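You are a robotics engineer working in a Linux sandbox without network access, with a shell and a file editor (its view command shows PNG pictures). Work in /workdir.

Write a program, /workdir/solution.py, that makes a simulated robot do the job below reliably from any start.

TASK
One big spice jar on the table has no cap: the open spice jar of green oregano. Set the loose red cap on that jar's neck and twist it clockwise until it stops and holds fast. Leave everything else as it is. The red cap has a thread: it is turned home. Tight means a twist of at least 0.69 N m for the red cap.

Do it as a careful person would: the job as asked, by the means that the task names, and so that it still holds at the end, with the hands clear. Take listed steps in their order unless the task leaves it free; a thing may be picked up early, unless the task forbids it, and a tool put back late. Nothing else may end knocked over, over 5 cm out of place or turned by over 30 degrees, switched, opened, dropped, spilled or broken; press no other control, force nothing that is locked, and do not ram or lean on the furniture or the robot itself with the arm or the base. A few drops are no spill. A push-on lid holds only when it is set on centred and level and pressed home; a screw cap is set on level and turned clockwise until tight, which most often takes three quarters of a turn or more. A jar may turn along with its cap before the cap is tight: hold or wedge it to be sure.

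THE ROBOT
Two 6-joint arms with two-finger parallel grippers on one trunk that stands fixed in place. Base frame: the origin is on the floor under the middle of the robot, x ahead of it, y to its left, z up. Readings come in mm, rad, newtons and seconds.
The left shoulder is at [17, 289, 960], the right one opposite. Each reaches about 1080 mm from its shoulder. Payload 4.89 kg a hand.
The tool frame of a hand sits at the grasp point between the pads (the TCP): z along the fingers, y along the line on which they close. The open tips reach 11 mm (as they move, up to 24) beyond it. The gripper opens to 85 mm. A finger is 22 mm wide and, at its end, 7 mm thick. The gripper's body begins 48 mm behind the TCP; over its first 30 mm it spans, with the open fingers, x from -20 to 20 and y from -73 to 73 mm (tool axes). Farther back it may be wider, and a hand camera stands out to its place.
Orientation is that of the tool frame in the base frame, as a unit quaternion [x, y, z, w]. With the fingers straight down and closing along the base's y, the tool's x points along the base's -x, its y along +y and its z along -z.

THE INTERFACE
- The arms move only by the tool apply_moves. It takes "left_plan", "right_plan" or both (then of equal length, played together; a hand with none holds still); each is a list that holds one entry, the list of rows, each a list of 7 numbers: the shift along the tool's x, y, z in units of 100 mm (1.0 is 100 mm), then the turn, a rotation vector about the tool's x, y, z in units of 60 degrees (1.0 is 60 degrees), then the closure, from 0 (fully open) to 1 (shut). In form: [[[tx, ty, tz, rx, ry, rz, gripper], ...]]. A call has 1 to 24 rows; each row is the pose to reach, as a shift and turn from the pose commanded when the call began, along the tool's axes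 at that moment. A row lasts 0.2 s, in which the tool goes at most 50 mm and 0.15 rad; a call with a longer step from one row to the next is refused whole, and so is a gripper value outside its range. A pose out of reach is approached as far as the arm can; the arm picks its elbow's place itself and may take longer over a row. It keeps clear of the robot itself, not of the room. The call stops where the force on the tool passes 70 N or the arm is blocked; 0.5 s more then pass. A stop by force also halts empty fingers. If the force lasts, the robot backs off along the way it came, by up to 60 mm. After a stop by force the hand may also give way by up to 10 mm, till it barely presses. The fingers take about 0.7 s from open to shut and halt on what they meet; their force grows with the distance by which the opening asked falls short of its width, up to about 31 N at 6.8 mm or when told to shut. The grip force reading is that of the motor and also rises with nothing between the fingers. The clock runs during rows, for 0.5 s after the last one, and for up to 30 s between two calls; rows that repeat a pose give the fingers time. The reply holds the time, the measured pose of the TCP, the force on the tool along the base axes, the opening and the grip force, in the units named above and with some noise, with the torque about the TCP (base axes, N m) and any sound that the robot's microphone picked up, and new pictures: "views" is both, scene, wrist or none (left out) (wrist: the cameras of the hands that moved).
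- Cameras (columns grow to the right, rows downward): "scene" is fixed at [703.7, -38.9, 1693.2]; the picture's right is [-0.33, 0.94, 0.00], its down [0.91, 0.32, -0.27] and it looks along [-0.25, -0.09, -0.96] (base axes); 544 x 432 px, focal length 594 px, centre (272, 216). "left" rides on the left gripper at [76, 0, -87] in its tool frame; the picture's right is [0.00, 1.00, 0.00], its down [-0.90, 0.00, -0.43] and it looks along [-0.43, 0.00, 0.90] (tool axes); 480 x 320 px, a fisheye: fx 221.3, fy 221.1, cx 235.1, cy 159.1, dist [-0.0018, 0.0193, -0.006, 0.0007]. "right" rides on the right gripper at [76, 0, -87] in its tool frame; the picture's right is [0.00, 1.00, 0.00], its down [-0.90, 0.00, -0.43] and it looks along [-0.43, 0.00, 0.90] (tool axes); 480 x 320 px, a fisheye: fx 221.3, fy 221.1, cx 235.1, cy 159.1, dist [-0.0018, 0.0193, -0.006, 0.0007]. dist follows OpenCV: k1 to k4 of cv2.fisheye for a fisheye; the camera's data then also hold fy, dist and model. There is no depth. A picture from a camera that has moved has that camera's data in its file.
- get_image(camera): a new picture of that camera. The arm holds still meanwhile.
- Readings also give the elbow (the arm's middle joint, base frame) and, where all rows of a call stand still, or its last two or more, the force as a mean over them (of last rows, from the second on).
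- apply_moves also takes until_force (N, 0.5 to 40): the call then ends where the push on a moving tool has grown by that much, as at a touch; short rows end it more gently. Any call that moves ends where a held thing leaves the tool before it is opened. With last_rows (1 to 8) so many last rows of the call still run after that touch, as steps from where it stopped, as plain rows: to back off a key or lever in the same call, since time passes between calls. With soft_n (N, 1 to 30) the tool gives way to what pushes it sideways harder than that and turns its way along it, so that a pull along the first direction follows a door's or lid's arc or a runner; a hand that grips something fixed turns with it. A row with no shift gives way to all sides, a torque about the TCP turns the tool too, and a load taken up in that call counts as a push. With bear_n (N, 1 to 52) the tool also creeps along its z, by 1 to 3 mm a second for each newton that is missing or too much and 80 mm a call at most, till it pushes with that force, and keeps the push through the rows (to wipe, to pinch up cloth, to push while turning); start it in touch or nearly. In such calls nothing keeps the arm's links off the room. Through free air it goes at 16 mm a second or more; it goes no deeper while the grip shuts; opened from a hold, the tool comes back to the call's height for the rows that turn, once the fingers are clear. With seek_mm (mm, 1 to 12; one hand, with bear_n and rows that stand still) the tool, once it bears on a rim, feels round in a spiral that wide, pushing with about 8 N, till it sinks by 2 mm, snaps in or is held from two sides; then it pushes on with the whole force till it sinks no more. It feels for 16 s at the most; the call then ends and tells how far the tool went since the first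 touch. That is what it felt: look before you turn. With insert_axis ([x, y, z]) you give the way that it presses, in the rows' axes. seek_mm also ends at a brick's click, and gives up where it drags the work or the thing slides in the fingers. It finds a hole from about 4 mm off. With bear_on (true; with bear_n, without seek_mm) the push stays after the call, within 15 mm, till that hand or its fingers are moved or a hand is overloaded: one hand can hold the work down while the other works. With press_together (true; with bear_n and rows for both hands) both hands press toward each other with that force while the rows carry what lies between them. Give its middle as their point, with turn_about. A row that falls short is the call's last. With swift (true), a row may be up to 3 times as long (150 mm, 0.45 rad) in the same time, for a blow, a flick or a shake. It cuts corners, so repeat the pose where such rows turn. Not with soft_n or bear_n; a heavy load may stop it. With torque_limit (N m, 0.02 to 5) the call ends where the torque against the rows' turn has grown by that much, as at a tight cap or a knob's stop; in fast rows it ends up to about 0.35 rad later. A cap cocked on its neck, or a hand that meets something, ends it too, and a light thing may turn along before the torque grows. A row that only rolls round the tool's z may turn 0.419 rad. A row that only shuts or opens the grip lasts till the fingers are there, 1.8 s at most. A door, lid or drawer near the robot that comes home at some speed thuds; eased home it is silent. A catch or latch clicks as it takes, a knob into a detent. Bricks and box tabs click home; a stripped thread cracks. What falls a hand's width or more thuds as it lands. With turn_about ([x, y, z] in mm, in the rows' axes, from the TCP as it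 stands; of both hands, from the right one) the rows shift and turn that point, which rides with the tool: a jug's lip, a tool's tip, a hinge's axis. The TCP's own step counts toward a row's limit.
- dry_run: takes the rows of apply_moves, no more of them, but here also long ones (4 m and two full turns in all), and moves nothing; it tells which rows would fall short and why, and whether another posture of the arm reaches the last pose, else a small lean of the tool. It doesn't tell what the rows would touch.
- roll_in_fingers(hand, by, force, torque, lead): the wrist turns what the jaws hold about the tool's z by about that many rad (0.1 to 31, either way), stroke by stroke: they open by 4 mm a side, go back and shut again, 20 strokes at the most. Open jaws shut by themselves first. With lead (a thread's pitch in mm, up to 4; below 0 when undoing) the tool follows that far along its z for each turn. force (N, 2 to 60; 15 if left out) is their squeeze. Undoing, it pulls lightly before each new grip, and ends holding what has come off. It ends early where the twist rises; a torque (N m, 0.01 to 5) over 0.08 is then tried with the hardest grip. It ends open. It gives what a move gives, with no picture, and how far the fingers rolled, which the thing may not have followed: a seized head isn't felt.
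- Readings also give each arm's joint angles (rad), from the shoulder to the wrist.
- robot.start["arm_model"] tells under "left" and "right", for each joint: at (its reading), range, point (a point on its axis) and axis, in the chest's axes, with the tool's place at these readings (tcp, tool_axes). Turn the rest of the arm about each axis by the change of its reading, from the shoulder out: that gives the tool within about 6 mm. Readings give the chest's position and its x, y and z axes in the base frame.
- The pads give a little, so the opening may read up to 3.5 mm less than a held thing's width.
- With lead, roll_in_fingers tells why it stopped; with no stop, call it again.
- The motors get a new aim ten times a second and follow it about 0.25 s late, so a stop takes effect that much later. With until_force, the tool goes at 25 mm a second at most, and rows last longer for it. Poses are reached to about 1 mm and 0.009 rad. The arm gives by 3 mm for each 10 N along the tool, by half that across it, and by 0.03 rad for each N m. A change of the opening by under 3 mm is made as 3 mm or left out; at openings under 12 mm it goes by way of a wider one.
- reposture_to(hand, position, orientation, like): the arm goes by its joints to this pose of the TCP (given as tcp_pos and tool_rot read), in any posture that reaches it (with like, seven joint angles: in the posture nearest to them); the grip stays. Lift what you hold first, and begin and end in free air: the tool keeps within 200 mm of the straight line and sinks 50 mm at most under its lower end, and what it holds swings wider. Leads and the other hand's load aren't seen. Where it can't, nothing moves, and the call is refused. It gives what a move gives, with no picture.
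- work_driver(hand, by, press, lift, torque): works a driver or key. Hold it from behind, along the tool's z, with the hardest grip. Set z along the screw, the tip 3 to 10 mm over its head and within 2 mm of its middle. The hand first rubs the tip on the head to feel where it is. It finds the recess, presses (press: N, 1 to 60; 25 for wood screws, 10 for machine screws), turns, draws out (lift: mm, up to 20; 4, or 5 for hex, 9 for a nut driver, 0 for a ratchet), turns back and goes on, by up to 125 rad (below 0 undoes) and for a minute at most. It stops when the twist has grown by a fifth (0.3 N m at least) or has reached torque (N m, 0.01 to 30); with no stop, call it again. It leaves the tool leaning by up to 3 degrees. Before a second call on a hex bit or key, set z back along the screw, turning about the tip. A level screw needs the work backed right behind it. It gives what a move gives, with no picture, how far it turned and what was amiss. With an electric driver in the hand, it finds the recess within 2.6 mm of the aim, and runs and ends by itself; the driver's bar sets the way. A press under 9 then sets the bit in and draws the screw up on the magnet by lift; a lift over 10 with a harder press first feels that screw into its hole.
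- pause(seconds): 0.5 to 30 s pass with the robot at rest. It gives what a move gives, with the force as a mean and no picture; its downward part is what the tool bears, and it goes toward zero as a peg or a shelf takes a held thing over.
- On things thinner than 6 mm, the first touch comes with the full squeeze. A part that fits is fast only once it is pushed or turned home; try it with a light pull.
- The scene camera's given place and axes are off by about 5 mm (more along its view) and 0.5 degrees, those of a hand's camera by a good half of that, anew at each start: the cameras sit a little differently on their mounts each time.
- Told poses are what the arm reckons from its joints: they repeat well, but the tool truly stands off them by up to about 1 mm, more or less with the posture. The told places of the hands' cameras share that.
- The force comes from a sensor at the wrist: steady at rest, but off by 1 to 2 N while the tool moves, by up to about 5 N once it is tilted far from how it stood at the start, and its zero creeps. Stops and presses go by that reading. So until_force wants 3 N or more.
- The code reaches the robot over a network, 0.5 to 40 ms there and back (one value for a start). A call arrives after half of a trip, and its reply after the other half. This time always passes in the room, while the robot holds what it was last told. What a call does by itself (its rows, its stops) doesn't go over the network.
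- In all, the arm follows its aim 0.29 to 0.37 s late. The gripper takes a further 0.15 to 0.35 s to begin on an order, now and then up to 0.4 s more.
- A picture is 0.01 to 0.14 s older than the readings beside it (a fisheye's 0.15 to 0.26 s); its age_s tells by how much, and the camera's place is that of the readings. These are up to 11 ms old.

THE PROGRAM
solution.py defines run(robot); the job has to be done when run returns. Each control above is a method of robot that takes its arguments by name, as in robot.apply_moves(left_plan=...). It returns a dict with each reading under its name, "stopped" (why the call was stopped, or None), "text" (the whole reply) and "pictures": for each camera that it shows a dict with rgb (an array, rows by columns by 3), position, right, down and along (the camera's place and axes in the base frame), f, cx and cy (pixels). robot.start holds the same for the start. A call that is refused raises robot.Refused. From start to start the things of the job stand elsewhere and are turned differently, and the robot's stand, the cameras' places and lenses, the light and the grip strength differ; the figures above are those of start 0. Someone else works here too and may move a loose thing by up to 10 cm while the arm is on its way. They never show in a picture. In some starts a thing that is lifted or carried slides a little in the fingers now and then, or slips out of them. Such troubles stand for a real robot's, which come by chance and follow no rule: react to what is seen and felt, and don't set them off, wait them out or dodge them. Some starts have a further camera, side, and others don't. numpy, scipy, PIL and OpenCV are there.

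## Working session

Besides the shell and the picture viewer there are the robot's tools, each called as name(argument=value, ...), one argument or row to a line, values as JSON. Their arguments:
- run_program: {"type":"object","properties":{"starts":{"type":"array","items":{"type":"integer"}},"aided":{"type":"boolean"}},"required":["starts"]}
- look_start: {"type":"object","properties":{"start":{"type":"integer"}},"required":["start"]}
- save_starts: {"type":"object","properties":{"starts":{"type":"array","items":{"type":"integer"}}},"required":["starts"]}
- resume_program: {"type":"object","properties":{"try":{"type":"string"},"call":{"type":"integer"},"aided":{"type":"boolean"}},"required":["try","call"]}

Start 0 reads:
clock: 0.0
left_tcp_pos: [547.3, 118.2, 1070.0]
left_tool_rot: [0.0, 1.0, -0.001, 0.001]
left_contact_force: [0.0, 0.0, 0.0]
left_wrist_torque: [0.0, 0.0, 0.0]
left_grip_width: 85.1
left_finger_force: 0.0
left_joint angles: [0.318, 0.168, 0.0, 1.576, 1.745, 1.569, 0.318]
left_elbow: [125.0, 391.1, 1379.0]
right_tcp_pos: [478.9, -291.9, 1164.9]
right_tool_rot: [0.0, 1.0, 0.0, 0.0]
right_contact_force: [0.0, 0.0, 0.0]
right_wrist_torque: [0.0, 0.0, 0.0]
right_grip_width: 85.1
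right_finger_force: 0.0
right_joint angles: [-0.014, -0.176, 0.0, 1.674, 1.499, 1.571, -0.014]
right_elbow: [-14.1, -412.1, 1377.9]
chest position: [-0.1, 0.1, 960.0]
chest axes: [[1.0, 0.0, 0.0], [0.0, 1.0, 0.0], [0.0, 0.0, 1.0]]
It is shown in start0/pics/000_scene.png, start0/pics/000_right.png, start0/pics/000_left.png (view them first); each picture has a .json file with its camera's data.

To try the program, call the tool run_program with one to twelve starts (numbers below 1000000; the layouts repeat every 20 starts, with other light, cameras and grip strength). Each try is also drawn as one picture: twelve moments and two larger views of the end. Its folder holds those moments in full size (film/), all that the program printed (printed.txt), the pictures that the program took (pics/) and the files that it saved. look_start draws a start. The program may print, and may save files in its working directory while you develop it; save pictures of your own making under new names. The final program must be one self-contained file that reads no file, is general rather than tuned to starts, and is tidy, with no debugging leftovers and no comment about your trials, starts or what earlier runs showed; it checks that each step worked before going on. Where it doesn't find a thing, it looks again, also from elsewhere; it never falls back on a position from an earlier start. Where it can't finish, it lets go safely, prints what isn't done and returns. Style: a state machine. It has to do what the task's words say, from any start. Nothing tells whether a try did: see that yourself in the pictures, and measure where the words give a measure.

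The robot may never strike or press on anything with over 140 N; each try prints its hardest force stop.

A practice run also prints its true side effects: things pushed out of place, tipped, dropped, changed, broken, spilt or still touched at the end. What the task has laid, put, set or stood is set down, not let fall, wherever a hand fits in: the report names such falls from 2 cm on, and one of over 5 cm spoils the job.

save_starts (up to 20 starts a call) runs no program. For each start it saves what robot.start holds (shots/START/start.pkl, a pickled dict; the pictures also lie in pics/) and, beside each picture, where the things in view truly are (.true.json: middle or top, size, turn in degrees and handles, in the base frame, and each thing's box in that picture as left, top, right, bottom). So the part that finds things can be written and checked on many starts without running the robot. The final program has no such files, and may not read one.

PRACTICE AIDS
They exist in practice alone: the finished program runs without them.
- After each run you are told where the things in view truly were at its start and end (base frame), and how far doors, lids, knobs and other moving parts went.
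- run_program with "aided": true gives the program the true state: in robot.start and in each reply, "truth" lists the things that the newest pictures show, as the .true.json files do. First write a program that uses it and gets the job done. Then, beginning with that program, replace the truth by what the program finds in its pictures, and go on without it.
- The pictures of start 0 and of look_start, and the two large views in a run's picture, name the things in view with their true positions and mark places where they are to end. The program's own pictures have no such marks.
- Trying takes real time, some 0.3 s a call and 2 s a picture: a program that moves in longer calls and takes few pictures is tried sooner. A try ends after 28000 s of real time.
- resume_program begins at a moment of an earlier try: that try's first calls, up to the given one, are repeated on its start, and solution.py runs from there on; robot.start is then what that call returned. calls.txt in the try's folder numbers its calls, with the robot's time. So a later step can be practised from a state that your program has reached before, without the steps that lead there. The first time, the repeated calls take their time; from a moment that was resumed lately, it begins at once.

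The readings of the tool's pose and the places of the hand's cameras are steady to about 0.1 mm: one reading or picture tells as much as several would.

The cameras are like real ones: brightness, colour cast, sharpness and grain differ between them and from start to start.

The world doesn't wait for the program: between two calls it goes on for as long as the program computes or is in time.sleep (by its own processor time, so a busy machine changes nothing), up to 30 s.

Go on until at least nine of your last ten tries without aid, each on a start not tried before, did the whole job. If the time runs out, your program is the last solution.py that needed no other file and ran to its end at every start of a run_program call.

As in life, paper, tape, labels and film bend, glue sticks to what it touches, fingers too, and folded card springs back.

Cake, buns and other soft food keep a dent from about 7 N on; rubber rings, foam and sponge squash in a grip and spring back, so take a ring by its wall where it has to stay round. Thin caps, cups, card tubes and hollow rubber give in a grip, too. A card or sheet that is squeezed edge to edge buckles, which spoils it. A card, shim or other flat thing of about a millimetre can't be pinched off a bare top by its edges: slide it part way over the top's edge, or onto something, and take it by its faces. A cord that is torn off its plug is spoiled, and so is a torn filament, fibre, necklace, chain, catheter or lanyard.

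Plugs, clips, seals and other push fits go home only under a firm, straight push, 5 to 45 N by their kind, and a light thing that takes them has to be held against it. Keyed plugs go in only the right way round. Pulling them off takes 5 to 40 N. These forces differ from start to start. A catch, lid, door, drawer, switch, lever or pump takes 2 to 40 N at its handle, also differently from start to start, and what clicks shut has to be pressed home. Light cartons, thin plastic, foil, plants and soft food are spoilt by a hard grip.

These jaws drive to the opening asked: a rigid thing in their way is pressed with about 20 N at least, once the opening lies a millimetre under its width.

```bash
cd /workdir && ls -laR . | head -50 && cat start0/pics/*.json
```

```text
.:
total 16
drwxr-xr-x  4 agent agent 4096 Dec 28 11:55 .
drwxr-xr-x 22 root  root  4096 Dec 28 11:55 ..
drwxr-xr-x  2 agent agent 4096 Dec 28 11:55 pics
drwxr-xr-x  3 agent agent 4096 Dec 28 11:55 start0

./pics:
total 8
drwxr-xr-x 2 agent agent 4096 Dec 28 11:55 .
drwxr-xr-x 4 agent agent 4096 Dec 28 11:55 ..

./start0:
total 12
drwxr-xr-x 3 agent agent 4096 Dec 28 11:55 .
drwxr-xr-x 4 agent agent 4096 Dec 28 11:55 ..
drwxr-xr-x 2 agent agent 4096 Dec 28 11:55 pics

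./start0/pics:
total 860
drwxr-xr-x 2 agent agent   4096 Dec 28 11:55 .
drwxr-xr-x 3 agent agent   4096 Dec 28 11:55 ..
-rw-r--r-- 1 agent agent    271 Jan  1  1970 000_left.json
-rw-r--r-- 1 agent agent 265830 Jan  1  1970 000_left.png
-rw-r--r-- 1 agent agent    270 Jan  1  1970 000_right.json
-rw-r--r-- 1 agent agent 253233 Jan  1  1970 000_right.png
-rw-r--r-- 1 agent agent    194 Jan  1  1970 000_scene.json
-rw-r--r-- 1 agent agent 337301 Jan  1  1970 000_scene.png
{"position": [470.8, 118.0, 1156.2], "right": [-0.0014, 1.0, -0.0013], "down": [0.9021, 0.0018, 0.4315], "along": [0.4315, -0.0005, -0.9021], "f": 221.3, "cx": 235.1, "cy": 159.1, "fy": 221.1, "dist": [-0.0018, 0.0193, -0.006, 0.0007], "model": "fisheye", "age_s": 0.232}{"position": [402.0, -290.5, 1252.2], "right": [-0.0018, 1.0, 0.0009], "down": [0.9022, 0.0011, 0.4314], "along": [0.4314, 0.0016, -0.9022], "f": 221.3, "cx": 235.1, "cy": 159.1, "fy": 221.1, "dist": [-0.0018, 0.0193, -0.006, 0.0007], "model": "fisheye", "age_s": 0.185}{"position": [703.7, -38.9, 1693.2], "right": [-0.3295, 0.9441, 0.0], "down": [0.91, 0.3176, -0.2665], "along": [-0.2517, -0.0878, -0.9638], "f": 593.5, "cx": 272.0, "cy": 216.0, "age_s": 0.087}
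```

View /workdir/start0/pics/000_scene.png

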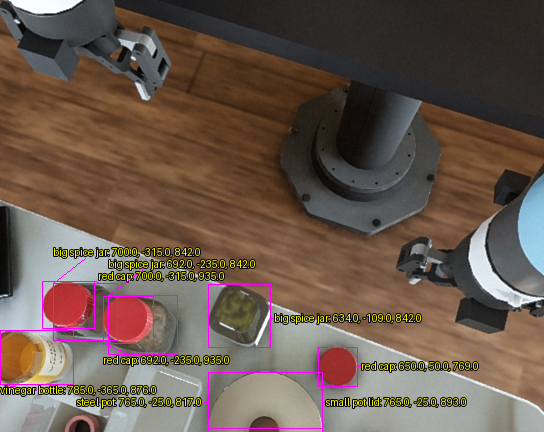

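View /workdir/start0/pics/000_right.png

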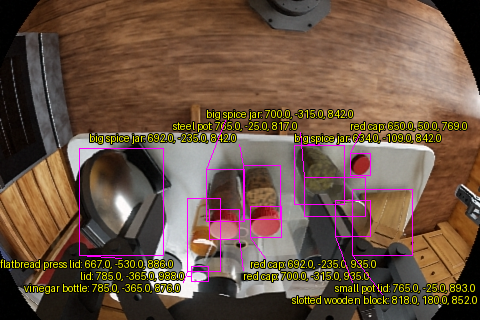

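View /workdir/start0/pics/000_left.png

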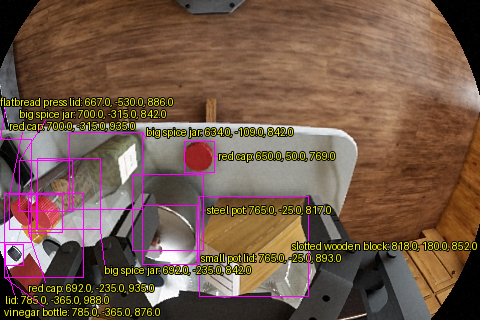

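save_starts(
  starts=[0,1,2,3,4,5,6,7,8,9,10,11,12,13,14,15,16,17,18,19],
)

```text
shots/0: start.pkl, pics/000_scene.true.json, pics/000_right.true.json, pics/000_left.true.json
shots/1: start.pkl, pics/000_scene.true.json, pics/000_right.true.json, pics/000_left.true.json
shots/2: start.pkl, pics/000_scene.true.json, pics/000_right.true.json, pics/000_left.true.json
shots/3: start.pkl, pics/000_scene.true.json, pics/000_right.true.json, pics/000_left.true.json, pics/000_side.true.json
shots/4: start.pkl, pics/000_scene.true.json, pics/000_right.true.json, pics/000_left.true.json
shots/5: start.pkl, pics/000_scene.true.json, pics/000_right.true.json, pics/000_left.true.json
shots/6: start.pkl, pics/000_scene.true.json, pics/000_right.true.json, pics/000_left.true.json
shots/7: start.pkl, pics/000_scene.true.json, pics/000_right.true.json, pics/000_left.true.json
shots/8: start.pkl, pics/000_scene.true.json, pics/000_right.true.json, pics/000_left.true.json
shots/9: start.pkl, pics/000_scene.true.json, pics/000_right.true.json, pics/000_left.true.json
shots/10: start.pkl, pics/000_scene.true.json, pics/000_right.true.json, pics/000_left.true.json
shots/11: start.pkl, pics/000_scene.true.json, pics/000_right.true.json, pics/000_left.true.json
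shots/12: start.pkl, pics/000_scene.true.json, pics/000_right.true.json, pics/000_left.true.json
shots/13: start.pkl, pics/000_scene.true.json, pics/000_right.true.json, pics/000_left.true.json
shots/14: start.pkl, pics/000_scene.true.json, pics/000_right.true.json, pics/000_left.true.json
shots/15: start.pkl, pics/000_scene.true.json, pics/000_right.true.json, pics/000_left.true.json
shots/16: start.pkl, pics/000_scene.true.json, pics/000_right.true.json, pics/000_left.true.json
shots/17: start.pkl, pics/000_scene.true.json, pics/000_right.true.json, pics/000_left.true.json
shots/18: start.pkl, pics/000_scene.true.json, pics/000_right.true.json, pics/000_left.true.json
shots/19: start.pkl, pics/000_scene.true.json, pics/000_right.true.json, pics/000_left.true.json
```

```bash
cd /workdir && ls -R shots/0 shots/3; cat shots/0/pics/000_right.true.json; echo; cat shots/0/pics/000_left.true.json; python3 -c "
import pickle
s=pickle.load(open('shots/0/start.pkl','rb'))
for k,v in s.items():
    if k=='pictures':
        for c,p in v.items(): print(c,{a:(b if a!='rgb' else b.shape) for a,b in p.items()})
    else: print(k,v)
"; nproc; python3 -c "import cv2,scipy,numpy;print(cv2.__version__,scipy.__version__,numpy.__version__)"; pip list 2>/dev/null
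```

```text
shots/0:
pics
start.pkl

shots/0/pics:
000_left.json
000_left.png
000_left.true.json
000_right.json
000_right.png
000_right.true.json
000_scene.json
000_scene.png
000_scene.true.json

shots/3:
pics
start.pkl

shots/3/pics:
000_left.json
000_left.png
000_left.true.json
000_right.json
000_right.png
000_right.true.json
000_scene.json
000_scene.png
000_scene.true.json
000_side.json
000_side.png
000_side.true.json
{"time_s": 0.0, "things": [{"name": "big spice jar", "centre": [634.0, -109.0, 842.0], "size": [72.0, 72.0, 165.0], "yaw": -5.0, "tilt": 0, "foot_top_z": [760.0, 925.0], "box": [294, 145, 344, 204]}, {"name": "red cap", "centre": [692.0, -235.0, 935.0], "size": [56.0, 56.0, 19.0], "yaw": -172.0, "tilt": 0, "foot_top_z": [925.0, 944.0], "box": [250, 206, 281, 237]}, {"name": "red cap", "centre": [700.0, -315.0, 935.0], "size": [56.0, 56.0, 19.0], "yaw": -164.0, "tilt": 0, "foot_top_z": [925.0, 944.0], "box": [209, 209, 239, 239]}, {"name": "small pot lid", "centre": [765.0, -25.0, 893.0], "size": [148.0, 148.0, 47.0], "yaw": -180.0, "tilt": 0, "foot_top_z": [870.0, 917.0], "handles": [[765.0, -25.0, 909.0]], "box": [335, 200, 370, 236]}, {"name": "red cap", "centre": [650.0, 50.0, 769.0], "size": [56.0, 56.0, 19.0], "yaw": -180.0, "tilt": 0, "foot_top_z": [760.0, 779.0], "box": [350, 153, 370, 175]}, {"name": "lid", "centre": [785.0, -365.0, 988.0], "size": [32.0, 32.0, 16.0], "yaw": -130.0, "tilt": 0, "foot_top_z": [980.0, 996.0], "box": [191, 266, 208, 281]}, {"name": "slotted wooden block", "centre": [818.0, 180.0, 852.0], "size": [128.0, 240.0, 185.0], "yaw": 179.0, "tilt": 0, "foot_top_z": [760.0, 945.0], "box": [352, 189, 412, 255]}, {"name": "steel pot", "centre": [765.0, -25.0, 817.0], "size": [144.0, 144.0, 115.0], "yaw": -180.0, "tilt": 0, "foot_top_z":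 [760.0, 875.0], "box": [304, 177, 365, 216]}, {"name": "big spice jar", "centre": [692.0, -235.0, 842.0], "size": [72.0, 72.0, 165.0], "yaw": -172.0, "tilt": 0, "foot_top_z": [760.0, 925.0], "box": [243, 165, 280, 219]}, {"name": "big spice jar", "centre": [700.0, -315.0, 842.0], "size": [72.0, 72.0, 165.0], "yaw": -164.0, "tilt": 0, "foot_top_z": [760.0, 925.0], "box": [206, 169, 244, 221]}, {"name": "flatbread press lid", "centre": [667.0, -530.0, 886.0], "handles": [[673.0, -541.0, 1012.0]], "moves": "turns", "axis": [-0.88, -0.47, 0.0], "pivot": [676.0, -546.0, 780.0], "now": 0.0, "shut_open": [0.0, 60.0], "box": [79, 148, 163, 255]}, {"name": "vinegar bottle", "centre": [785.0, -365.0, 876.0], "size": [68.0, 68.0, 233.0], "yaw": -130.0, "tilt": 0, "foot_top_z": [760.0, 993.0], "box": [187, 198, 220, 271]}]}
{"time_s": 0.0, "things": [{"name": "big spice jar", "centre": [634.0, -109.0, 842.0], "size": [72.0, 72.0, 165.0], "yaw": -5.0, "tilt": 0, "foot_top_z": [760.0, 925.0], "box": [69, 132, 142, 209]}, {"name": "red cap", "centre": [692.0, -235.0, 935.0], "size": [56.0, 56.0, 19.0], "yaw": -172.0, "tilt": 0, "foot_top_z": [925.0, 944.0], "box": [28, 194, 62, 232]}, {"name": "red cap", "centre": [700.0, -315.0, 935.0], "size": [56.0, 56.0, 19.0], "yaw": -164.0, "tilt": 0, "foot_top_z": [925.0, 944.0], "box": [9, 194, 36, 229]}, {"name": "small pot lid", "centre": [765.0, -25.0, 893.0], "size": [148.0, 148.0, 47.0], "yaw": -180.0, "tilt": 0, "foot_top_z": [870.0, 917.0], "handles": [[765.0, -25.0, 909.0]], "box": [142, 205, 197, 264]}, {"name": "red cap", "centre": [650.0, 50.0, 769.0], "size": [56.0, 56.0, 19.0], "yaw": -180.0, "tilt": 0, "foot_top_z": [760.0, 779.0], "box": [184, 141, 214, 172]}, {"name": "lid", "centre": [785.0, -365.0, 988.0], "size": [32.0, 32.0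, 16.0], "yaw": -130.0, "tilt": 0, "foot_top_z": [980.0, 996.0], "box": [5, 244, 23, 265]}, {"name": "slotted wooden block", "centre": [818.0, 180.0, 852.0], "size": [128.0, 240.0, 185.0], "yaw": 179.0, "tilt": 0, "foot_top_z": [760.0, 945.0], "box": [199, 196, 308, 296]}, {"name": "steel pot", "centre": [765.0, -25.0, 817.0], "size": [144.0, 144.0, 115.0], "yaw": -180.0, "tilt": 0, "foot_top_z": [760.0, 875.0], "box": [132, 174, 203, 250]}, {"name": "big spice jar", "centre": [692.0, -235.0, 842.0], "size": [72.0, 72.0, 165.0], "yaw": -172.0, "tilt": 0, "foot_top_z": [760.0, 925.0], "box": [37, 158, 100, 229]}, {"name": "big spice jar", "centre": [700.0, -315.0, 842.0], "size": [72.0, 72.0, 165.0], "yaw": -164.0, "tilt": 0, "foot_top_z": [760.0, 925.0], "box": [19, 160, 72, 211]}, {"name": "flatbread press lid", "centre": [667.0, -530.0, 886.0], "handles": [[673.0, -541.0, 1012.0]], "moves": "turns", "axis": [-0.88, -0.47, 0.0], "pivot": [676.0, -546.0, 780.0], "now": 0.0, "shut_open": [0.0, 60.0], "box": [-20, 139, 31, 242]}, {"name": "vinegar bottle", "centre": [785.0, -365.0, 876.0], "size": [68.0, 68.0, 233.0], "yaw": -130.0, "tilt": 0, "foot_top_z": [760.0, 993.0], "box": [4, 193, 83, 277]}]}stopped None
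text clock: 0.0
left_tcp_pos: [547.3, 118.2, 1070.0]
left_tool_rot: [0.0, 1.0, -0.001, 0.001]
left_contact_force: [0.0, 0.0, 0.0]
left_wrist_torque: [0.0, 0.0, 0.0]
left_grip_width: 85.1
left_finger_force: 0.0
left_joint angles: [0.318, 0.168, 0.0, 1.576, 1.745, 1.569, 0.318]
left_elbow: [125.0, 391.1, 1379.0]
right_tcp_pos: [478.9, -291.9, 1164.9]
right_tool_rot: [0.0, 1.0, 0.0, 0.0]
right_contact_force: [0.0, 0.0, 0.0]
right_wrist_torque: [0.0, 0.0, 0.0]
right_grip_width: 85.1
right_finger_force: 0.0
right_joint angles: [-0.014, -0.176, 0.0, 1.674, 1.499, 1.571, -0.014]
right_elbow: [-14.1, -412.1, 1377.9]
chest position: [-0.1, 0.1, 960.0]
chest axes: [[1.0, 0.0, 0.0], [0.0, 1.0, 0.0], [0.0, 0.0, 1.0]]
clock 0.0
left_tcp_pos [547.3, 118.2, 1070.0]
left_tool_rot [0.0, 1.0, -0.001, 0.001]
left_contact_force [0.0, 0.0, 0.0]
left_wrist_torque [0.0, 0.0, 0.0]
left_grip_width 85.1
left_finger_force 0.0
left_joint angles [0.318, 0.168, 0.0, 1.576, 1.745, 1.569, 0.318]
left_elbow [125.0, 391.1, 1379.0]
right_tcp_pos [478.9, -291.9, 1164.9]
right_tool_rot [0.0, 1.0, 0.0, 0.0]
right_contact_force [0.0, 0.0, 0.0]
right_wrist_torque [0.0, 0.0, 0.0]
right_grip_width 85.1
right_finger_force 0.0
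right_joint angles [-0.014, -0.176, 0.0, 1.674, 1.499, 1.571, -0.014]
right_elbow [-14.1, -412.1, 1377.9]
chest position [-0.1, 0.1, 960.0]
chest axes [[1.0, 0.0, 0.0], [0.0, 1.0, 0.0], [0.0, 0.0, 1.0]]
scene {'position': array([ 703.7,  -38.9, 1693.2]), 'right': array([-0.3295,  0.9441,  0.    ]), 'down': array([ 0.91  ,  0.3176, -0.2665]), 'along': array([-0.2517, -0.0878, -0.9638]), 'f': 593.5, 'cx': 272.0, 'cy': 216.0, 'age_s': 0.087, 'rgb': (432, 544, 3)}
right {'position': array([ 402. , -290.5, 1252.2]), 'right': array([-1.8e-03,  1.0e+00,  9.0e-04]), 'down': array([0.9022, 0.0011, 0.4314]), 'along': array([ 0.4314,  0.0016, -0.9022]), 'f': 221.3, 'cx': 235.1, 'cy': 159.1, 'fy': 221.1, 'dist': array([-0.0018,  0.0193, -0.006 ,  0.0007]), 'model': 'fisheye', 'age_s': 0.185, 'rgb': (320, 480, 3)}
left {'position': array([ 470.8,  118. , 1156.2]), 'right': array([-0.0014,  1.    , -0.0013]), 'down': array([0.9021, 0.0018, 0.4315]), 'along': array([ 4.315e-01, -5.000e-04, -9.021e-01]), 'f': 221.3, 'cx': 235.1, 'cy': 159.1, 'fy': 221.1, 'dist': array([-0.0018,  0.0193, -0.006 ,  0.0007]), 'model': 'fisheye', 'age_s': 0.232, 'rgb': (320, 480, 3)}
arm_model {'left': {'at': [0.318, 0.16738, 0.0, 1.57586, 1.74481, 1.5694, 0.31782], 'range': [[-2.96706, 2.96706], [-1.65806, 1.95477], [0.0, 0.0], [0.03491, 2.86234], [-1.15192, 4.76475], [-2.96706, 2.96706], [-3.05433, 3.05433]], 'point': [[60.0, 420.0, 0.0], [16.9, 288.9, 0.0], [16.9, 288.9, 0.0], [125.1, 391.2, 419.1], [491.9, 270.5, 351.8], [452.2, 149.8, 351.8], [547.3, 118.4, 252.0]], 'axis': [[0.0, 0.0, -1.0], [0.3127, 0.9499, 0.0], [0.0, 0.0, 0.0], [0.3127, 0.9499, 0.0], [-0.3127, -0.9499, 0.0], [0.9499, -0.3127, 0.0016], [-0.0011, 0.0018, 1.0]], 'slides': [False, False, False, False, False, False, False], 'tcp': [547.4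, 118.1, 109.9], 'tool_axes': [[-1.0, 0.0002, -0.0011], [0.0002, 1.0, -0.0018], [0.0011, -0.0018, -1.0]]}, 'right': {'at': [-0.01431, -0.17575, 0.0, 1.67429, 1.49924, 1.57062, -0.01414], 'range': [[-2.96706, 2.96706], [-1.65806, 1.95477], [0.0, 0.0], [0.03491, 2.86234], [-1.15192, 4.76475], [-2.96706, 2.96706], [-3.05433, 3.05433]], 'point': [[60.0, -420.0, 0.0], [62.0, -282.0, 0.0], [62.0, -282.0, 0.0], [-14.2, -411.9, 418.5], [376.7, -417.5, 446.8], [378.5, -290.5, 446.8], [478.6, -292.0, 346.9]], 'axis': [[0.0, 0.0, 1.0], [0.0143, 0.9999, 0.0], [0.0, 0.0, 0.0], [0.0143, 0.9999, 0.0], [-0.0143, -0.9999, 0.0], [-0.9999, 0.0143, -0.0007], [0.0007, 0.0001, -1.0]], 'slides': [False, False, False, False, False, False, False], 'tcp': [478.7, -291.9, 204.8], 'tool_axes': [[-1.0, 0.0002, -0.0007], [0.0002, 1.0, 0.0001], [0.0007, 0.0001, -1.0]]}}
2
4.12.0 1.16.1 2.3.5
```

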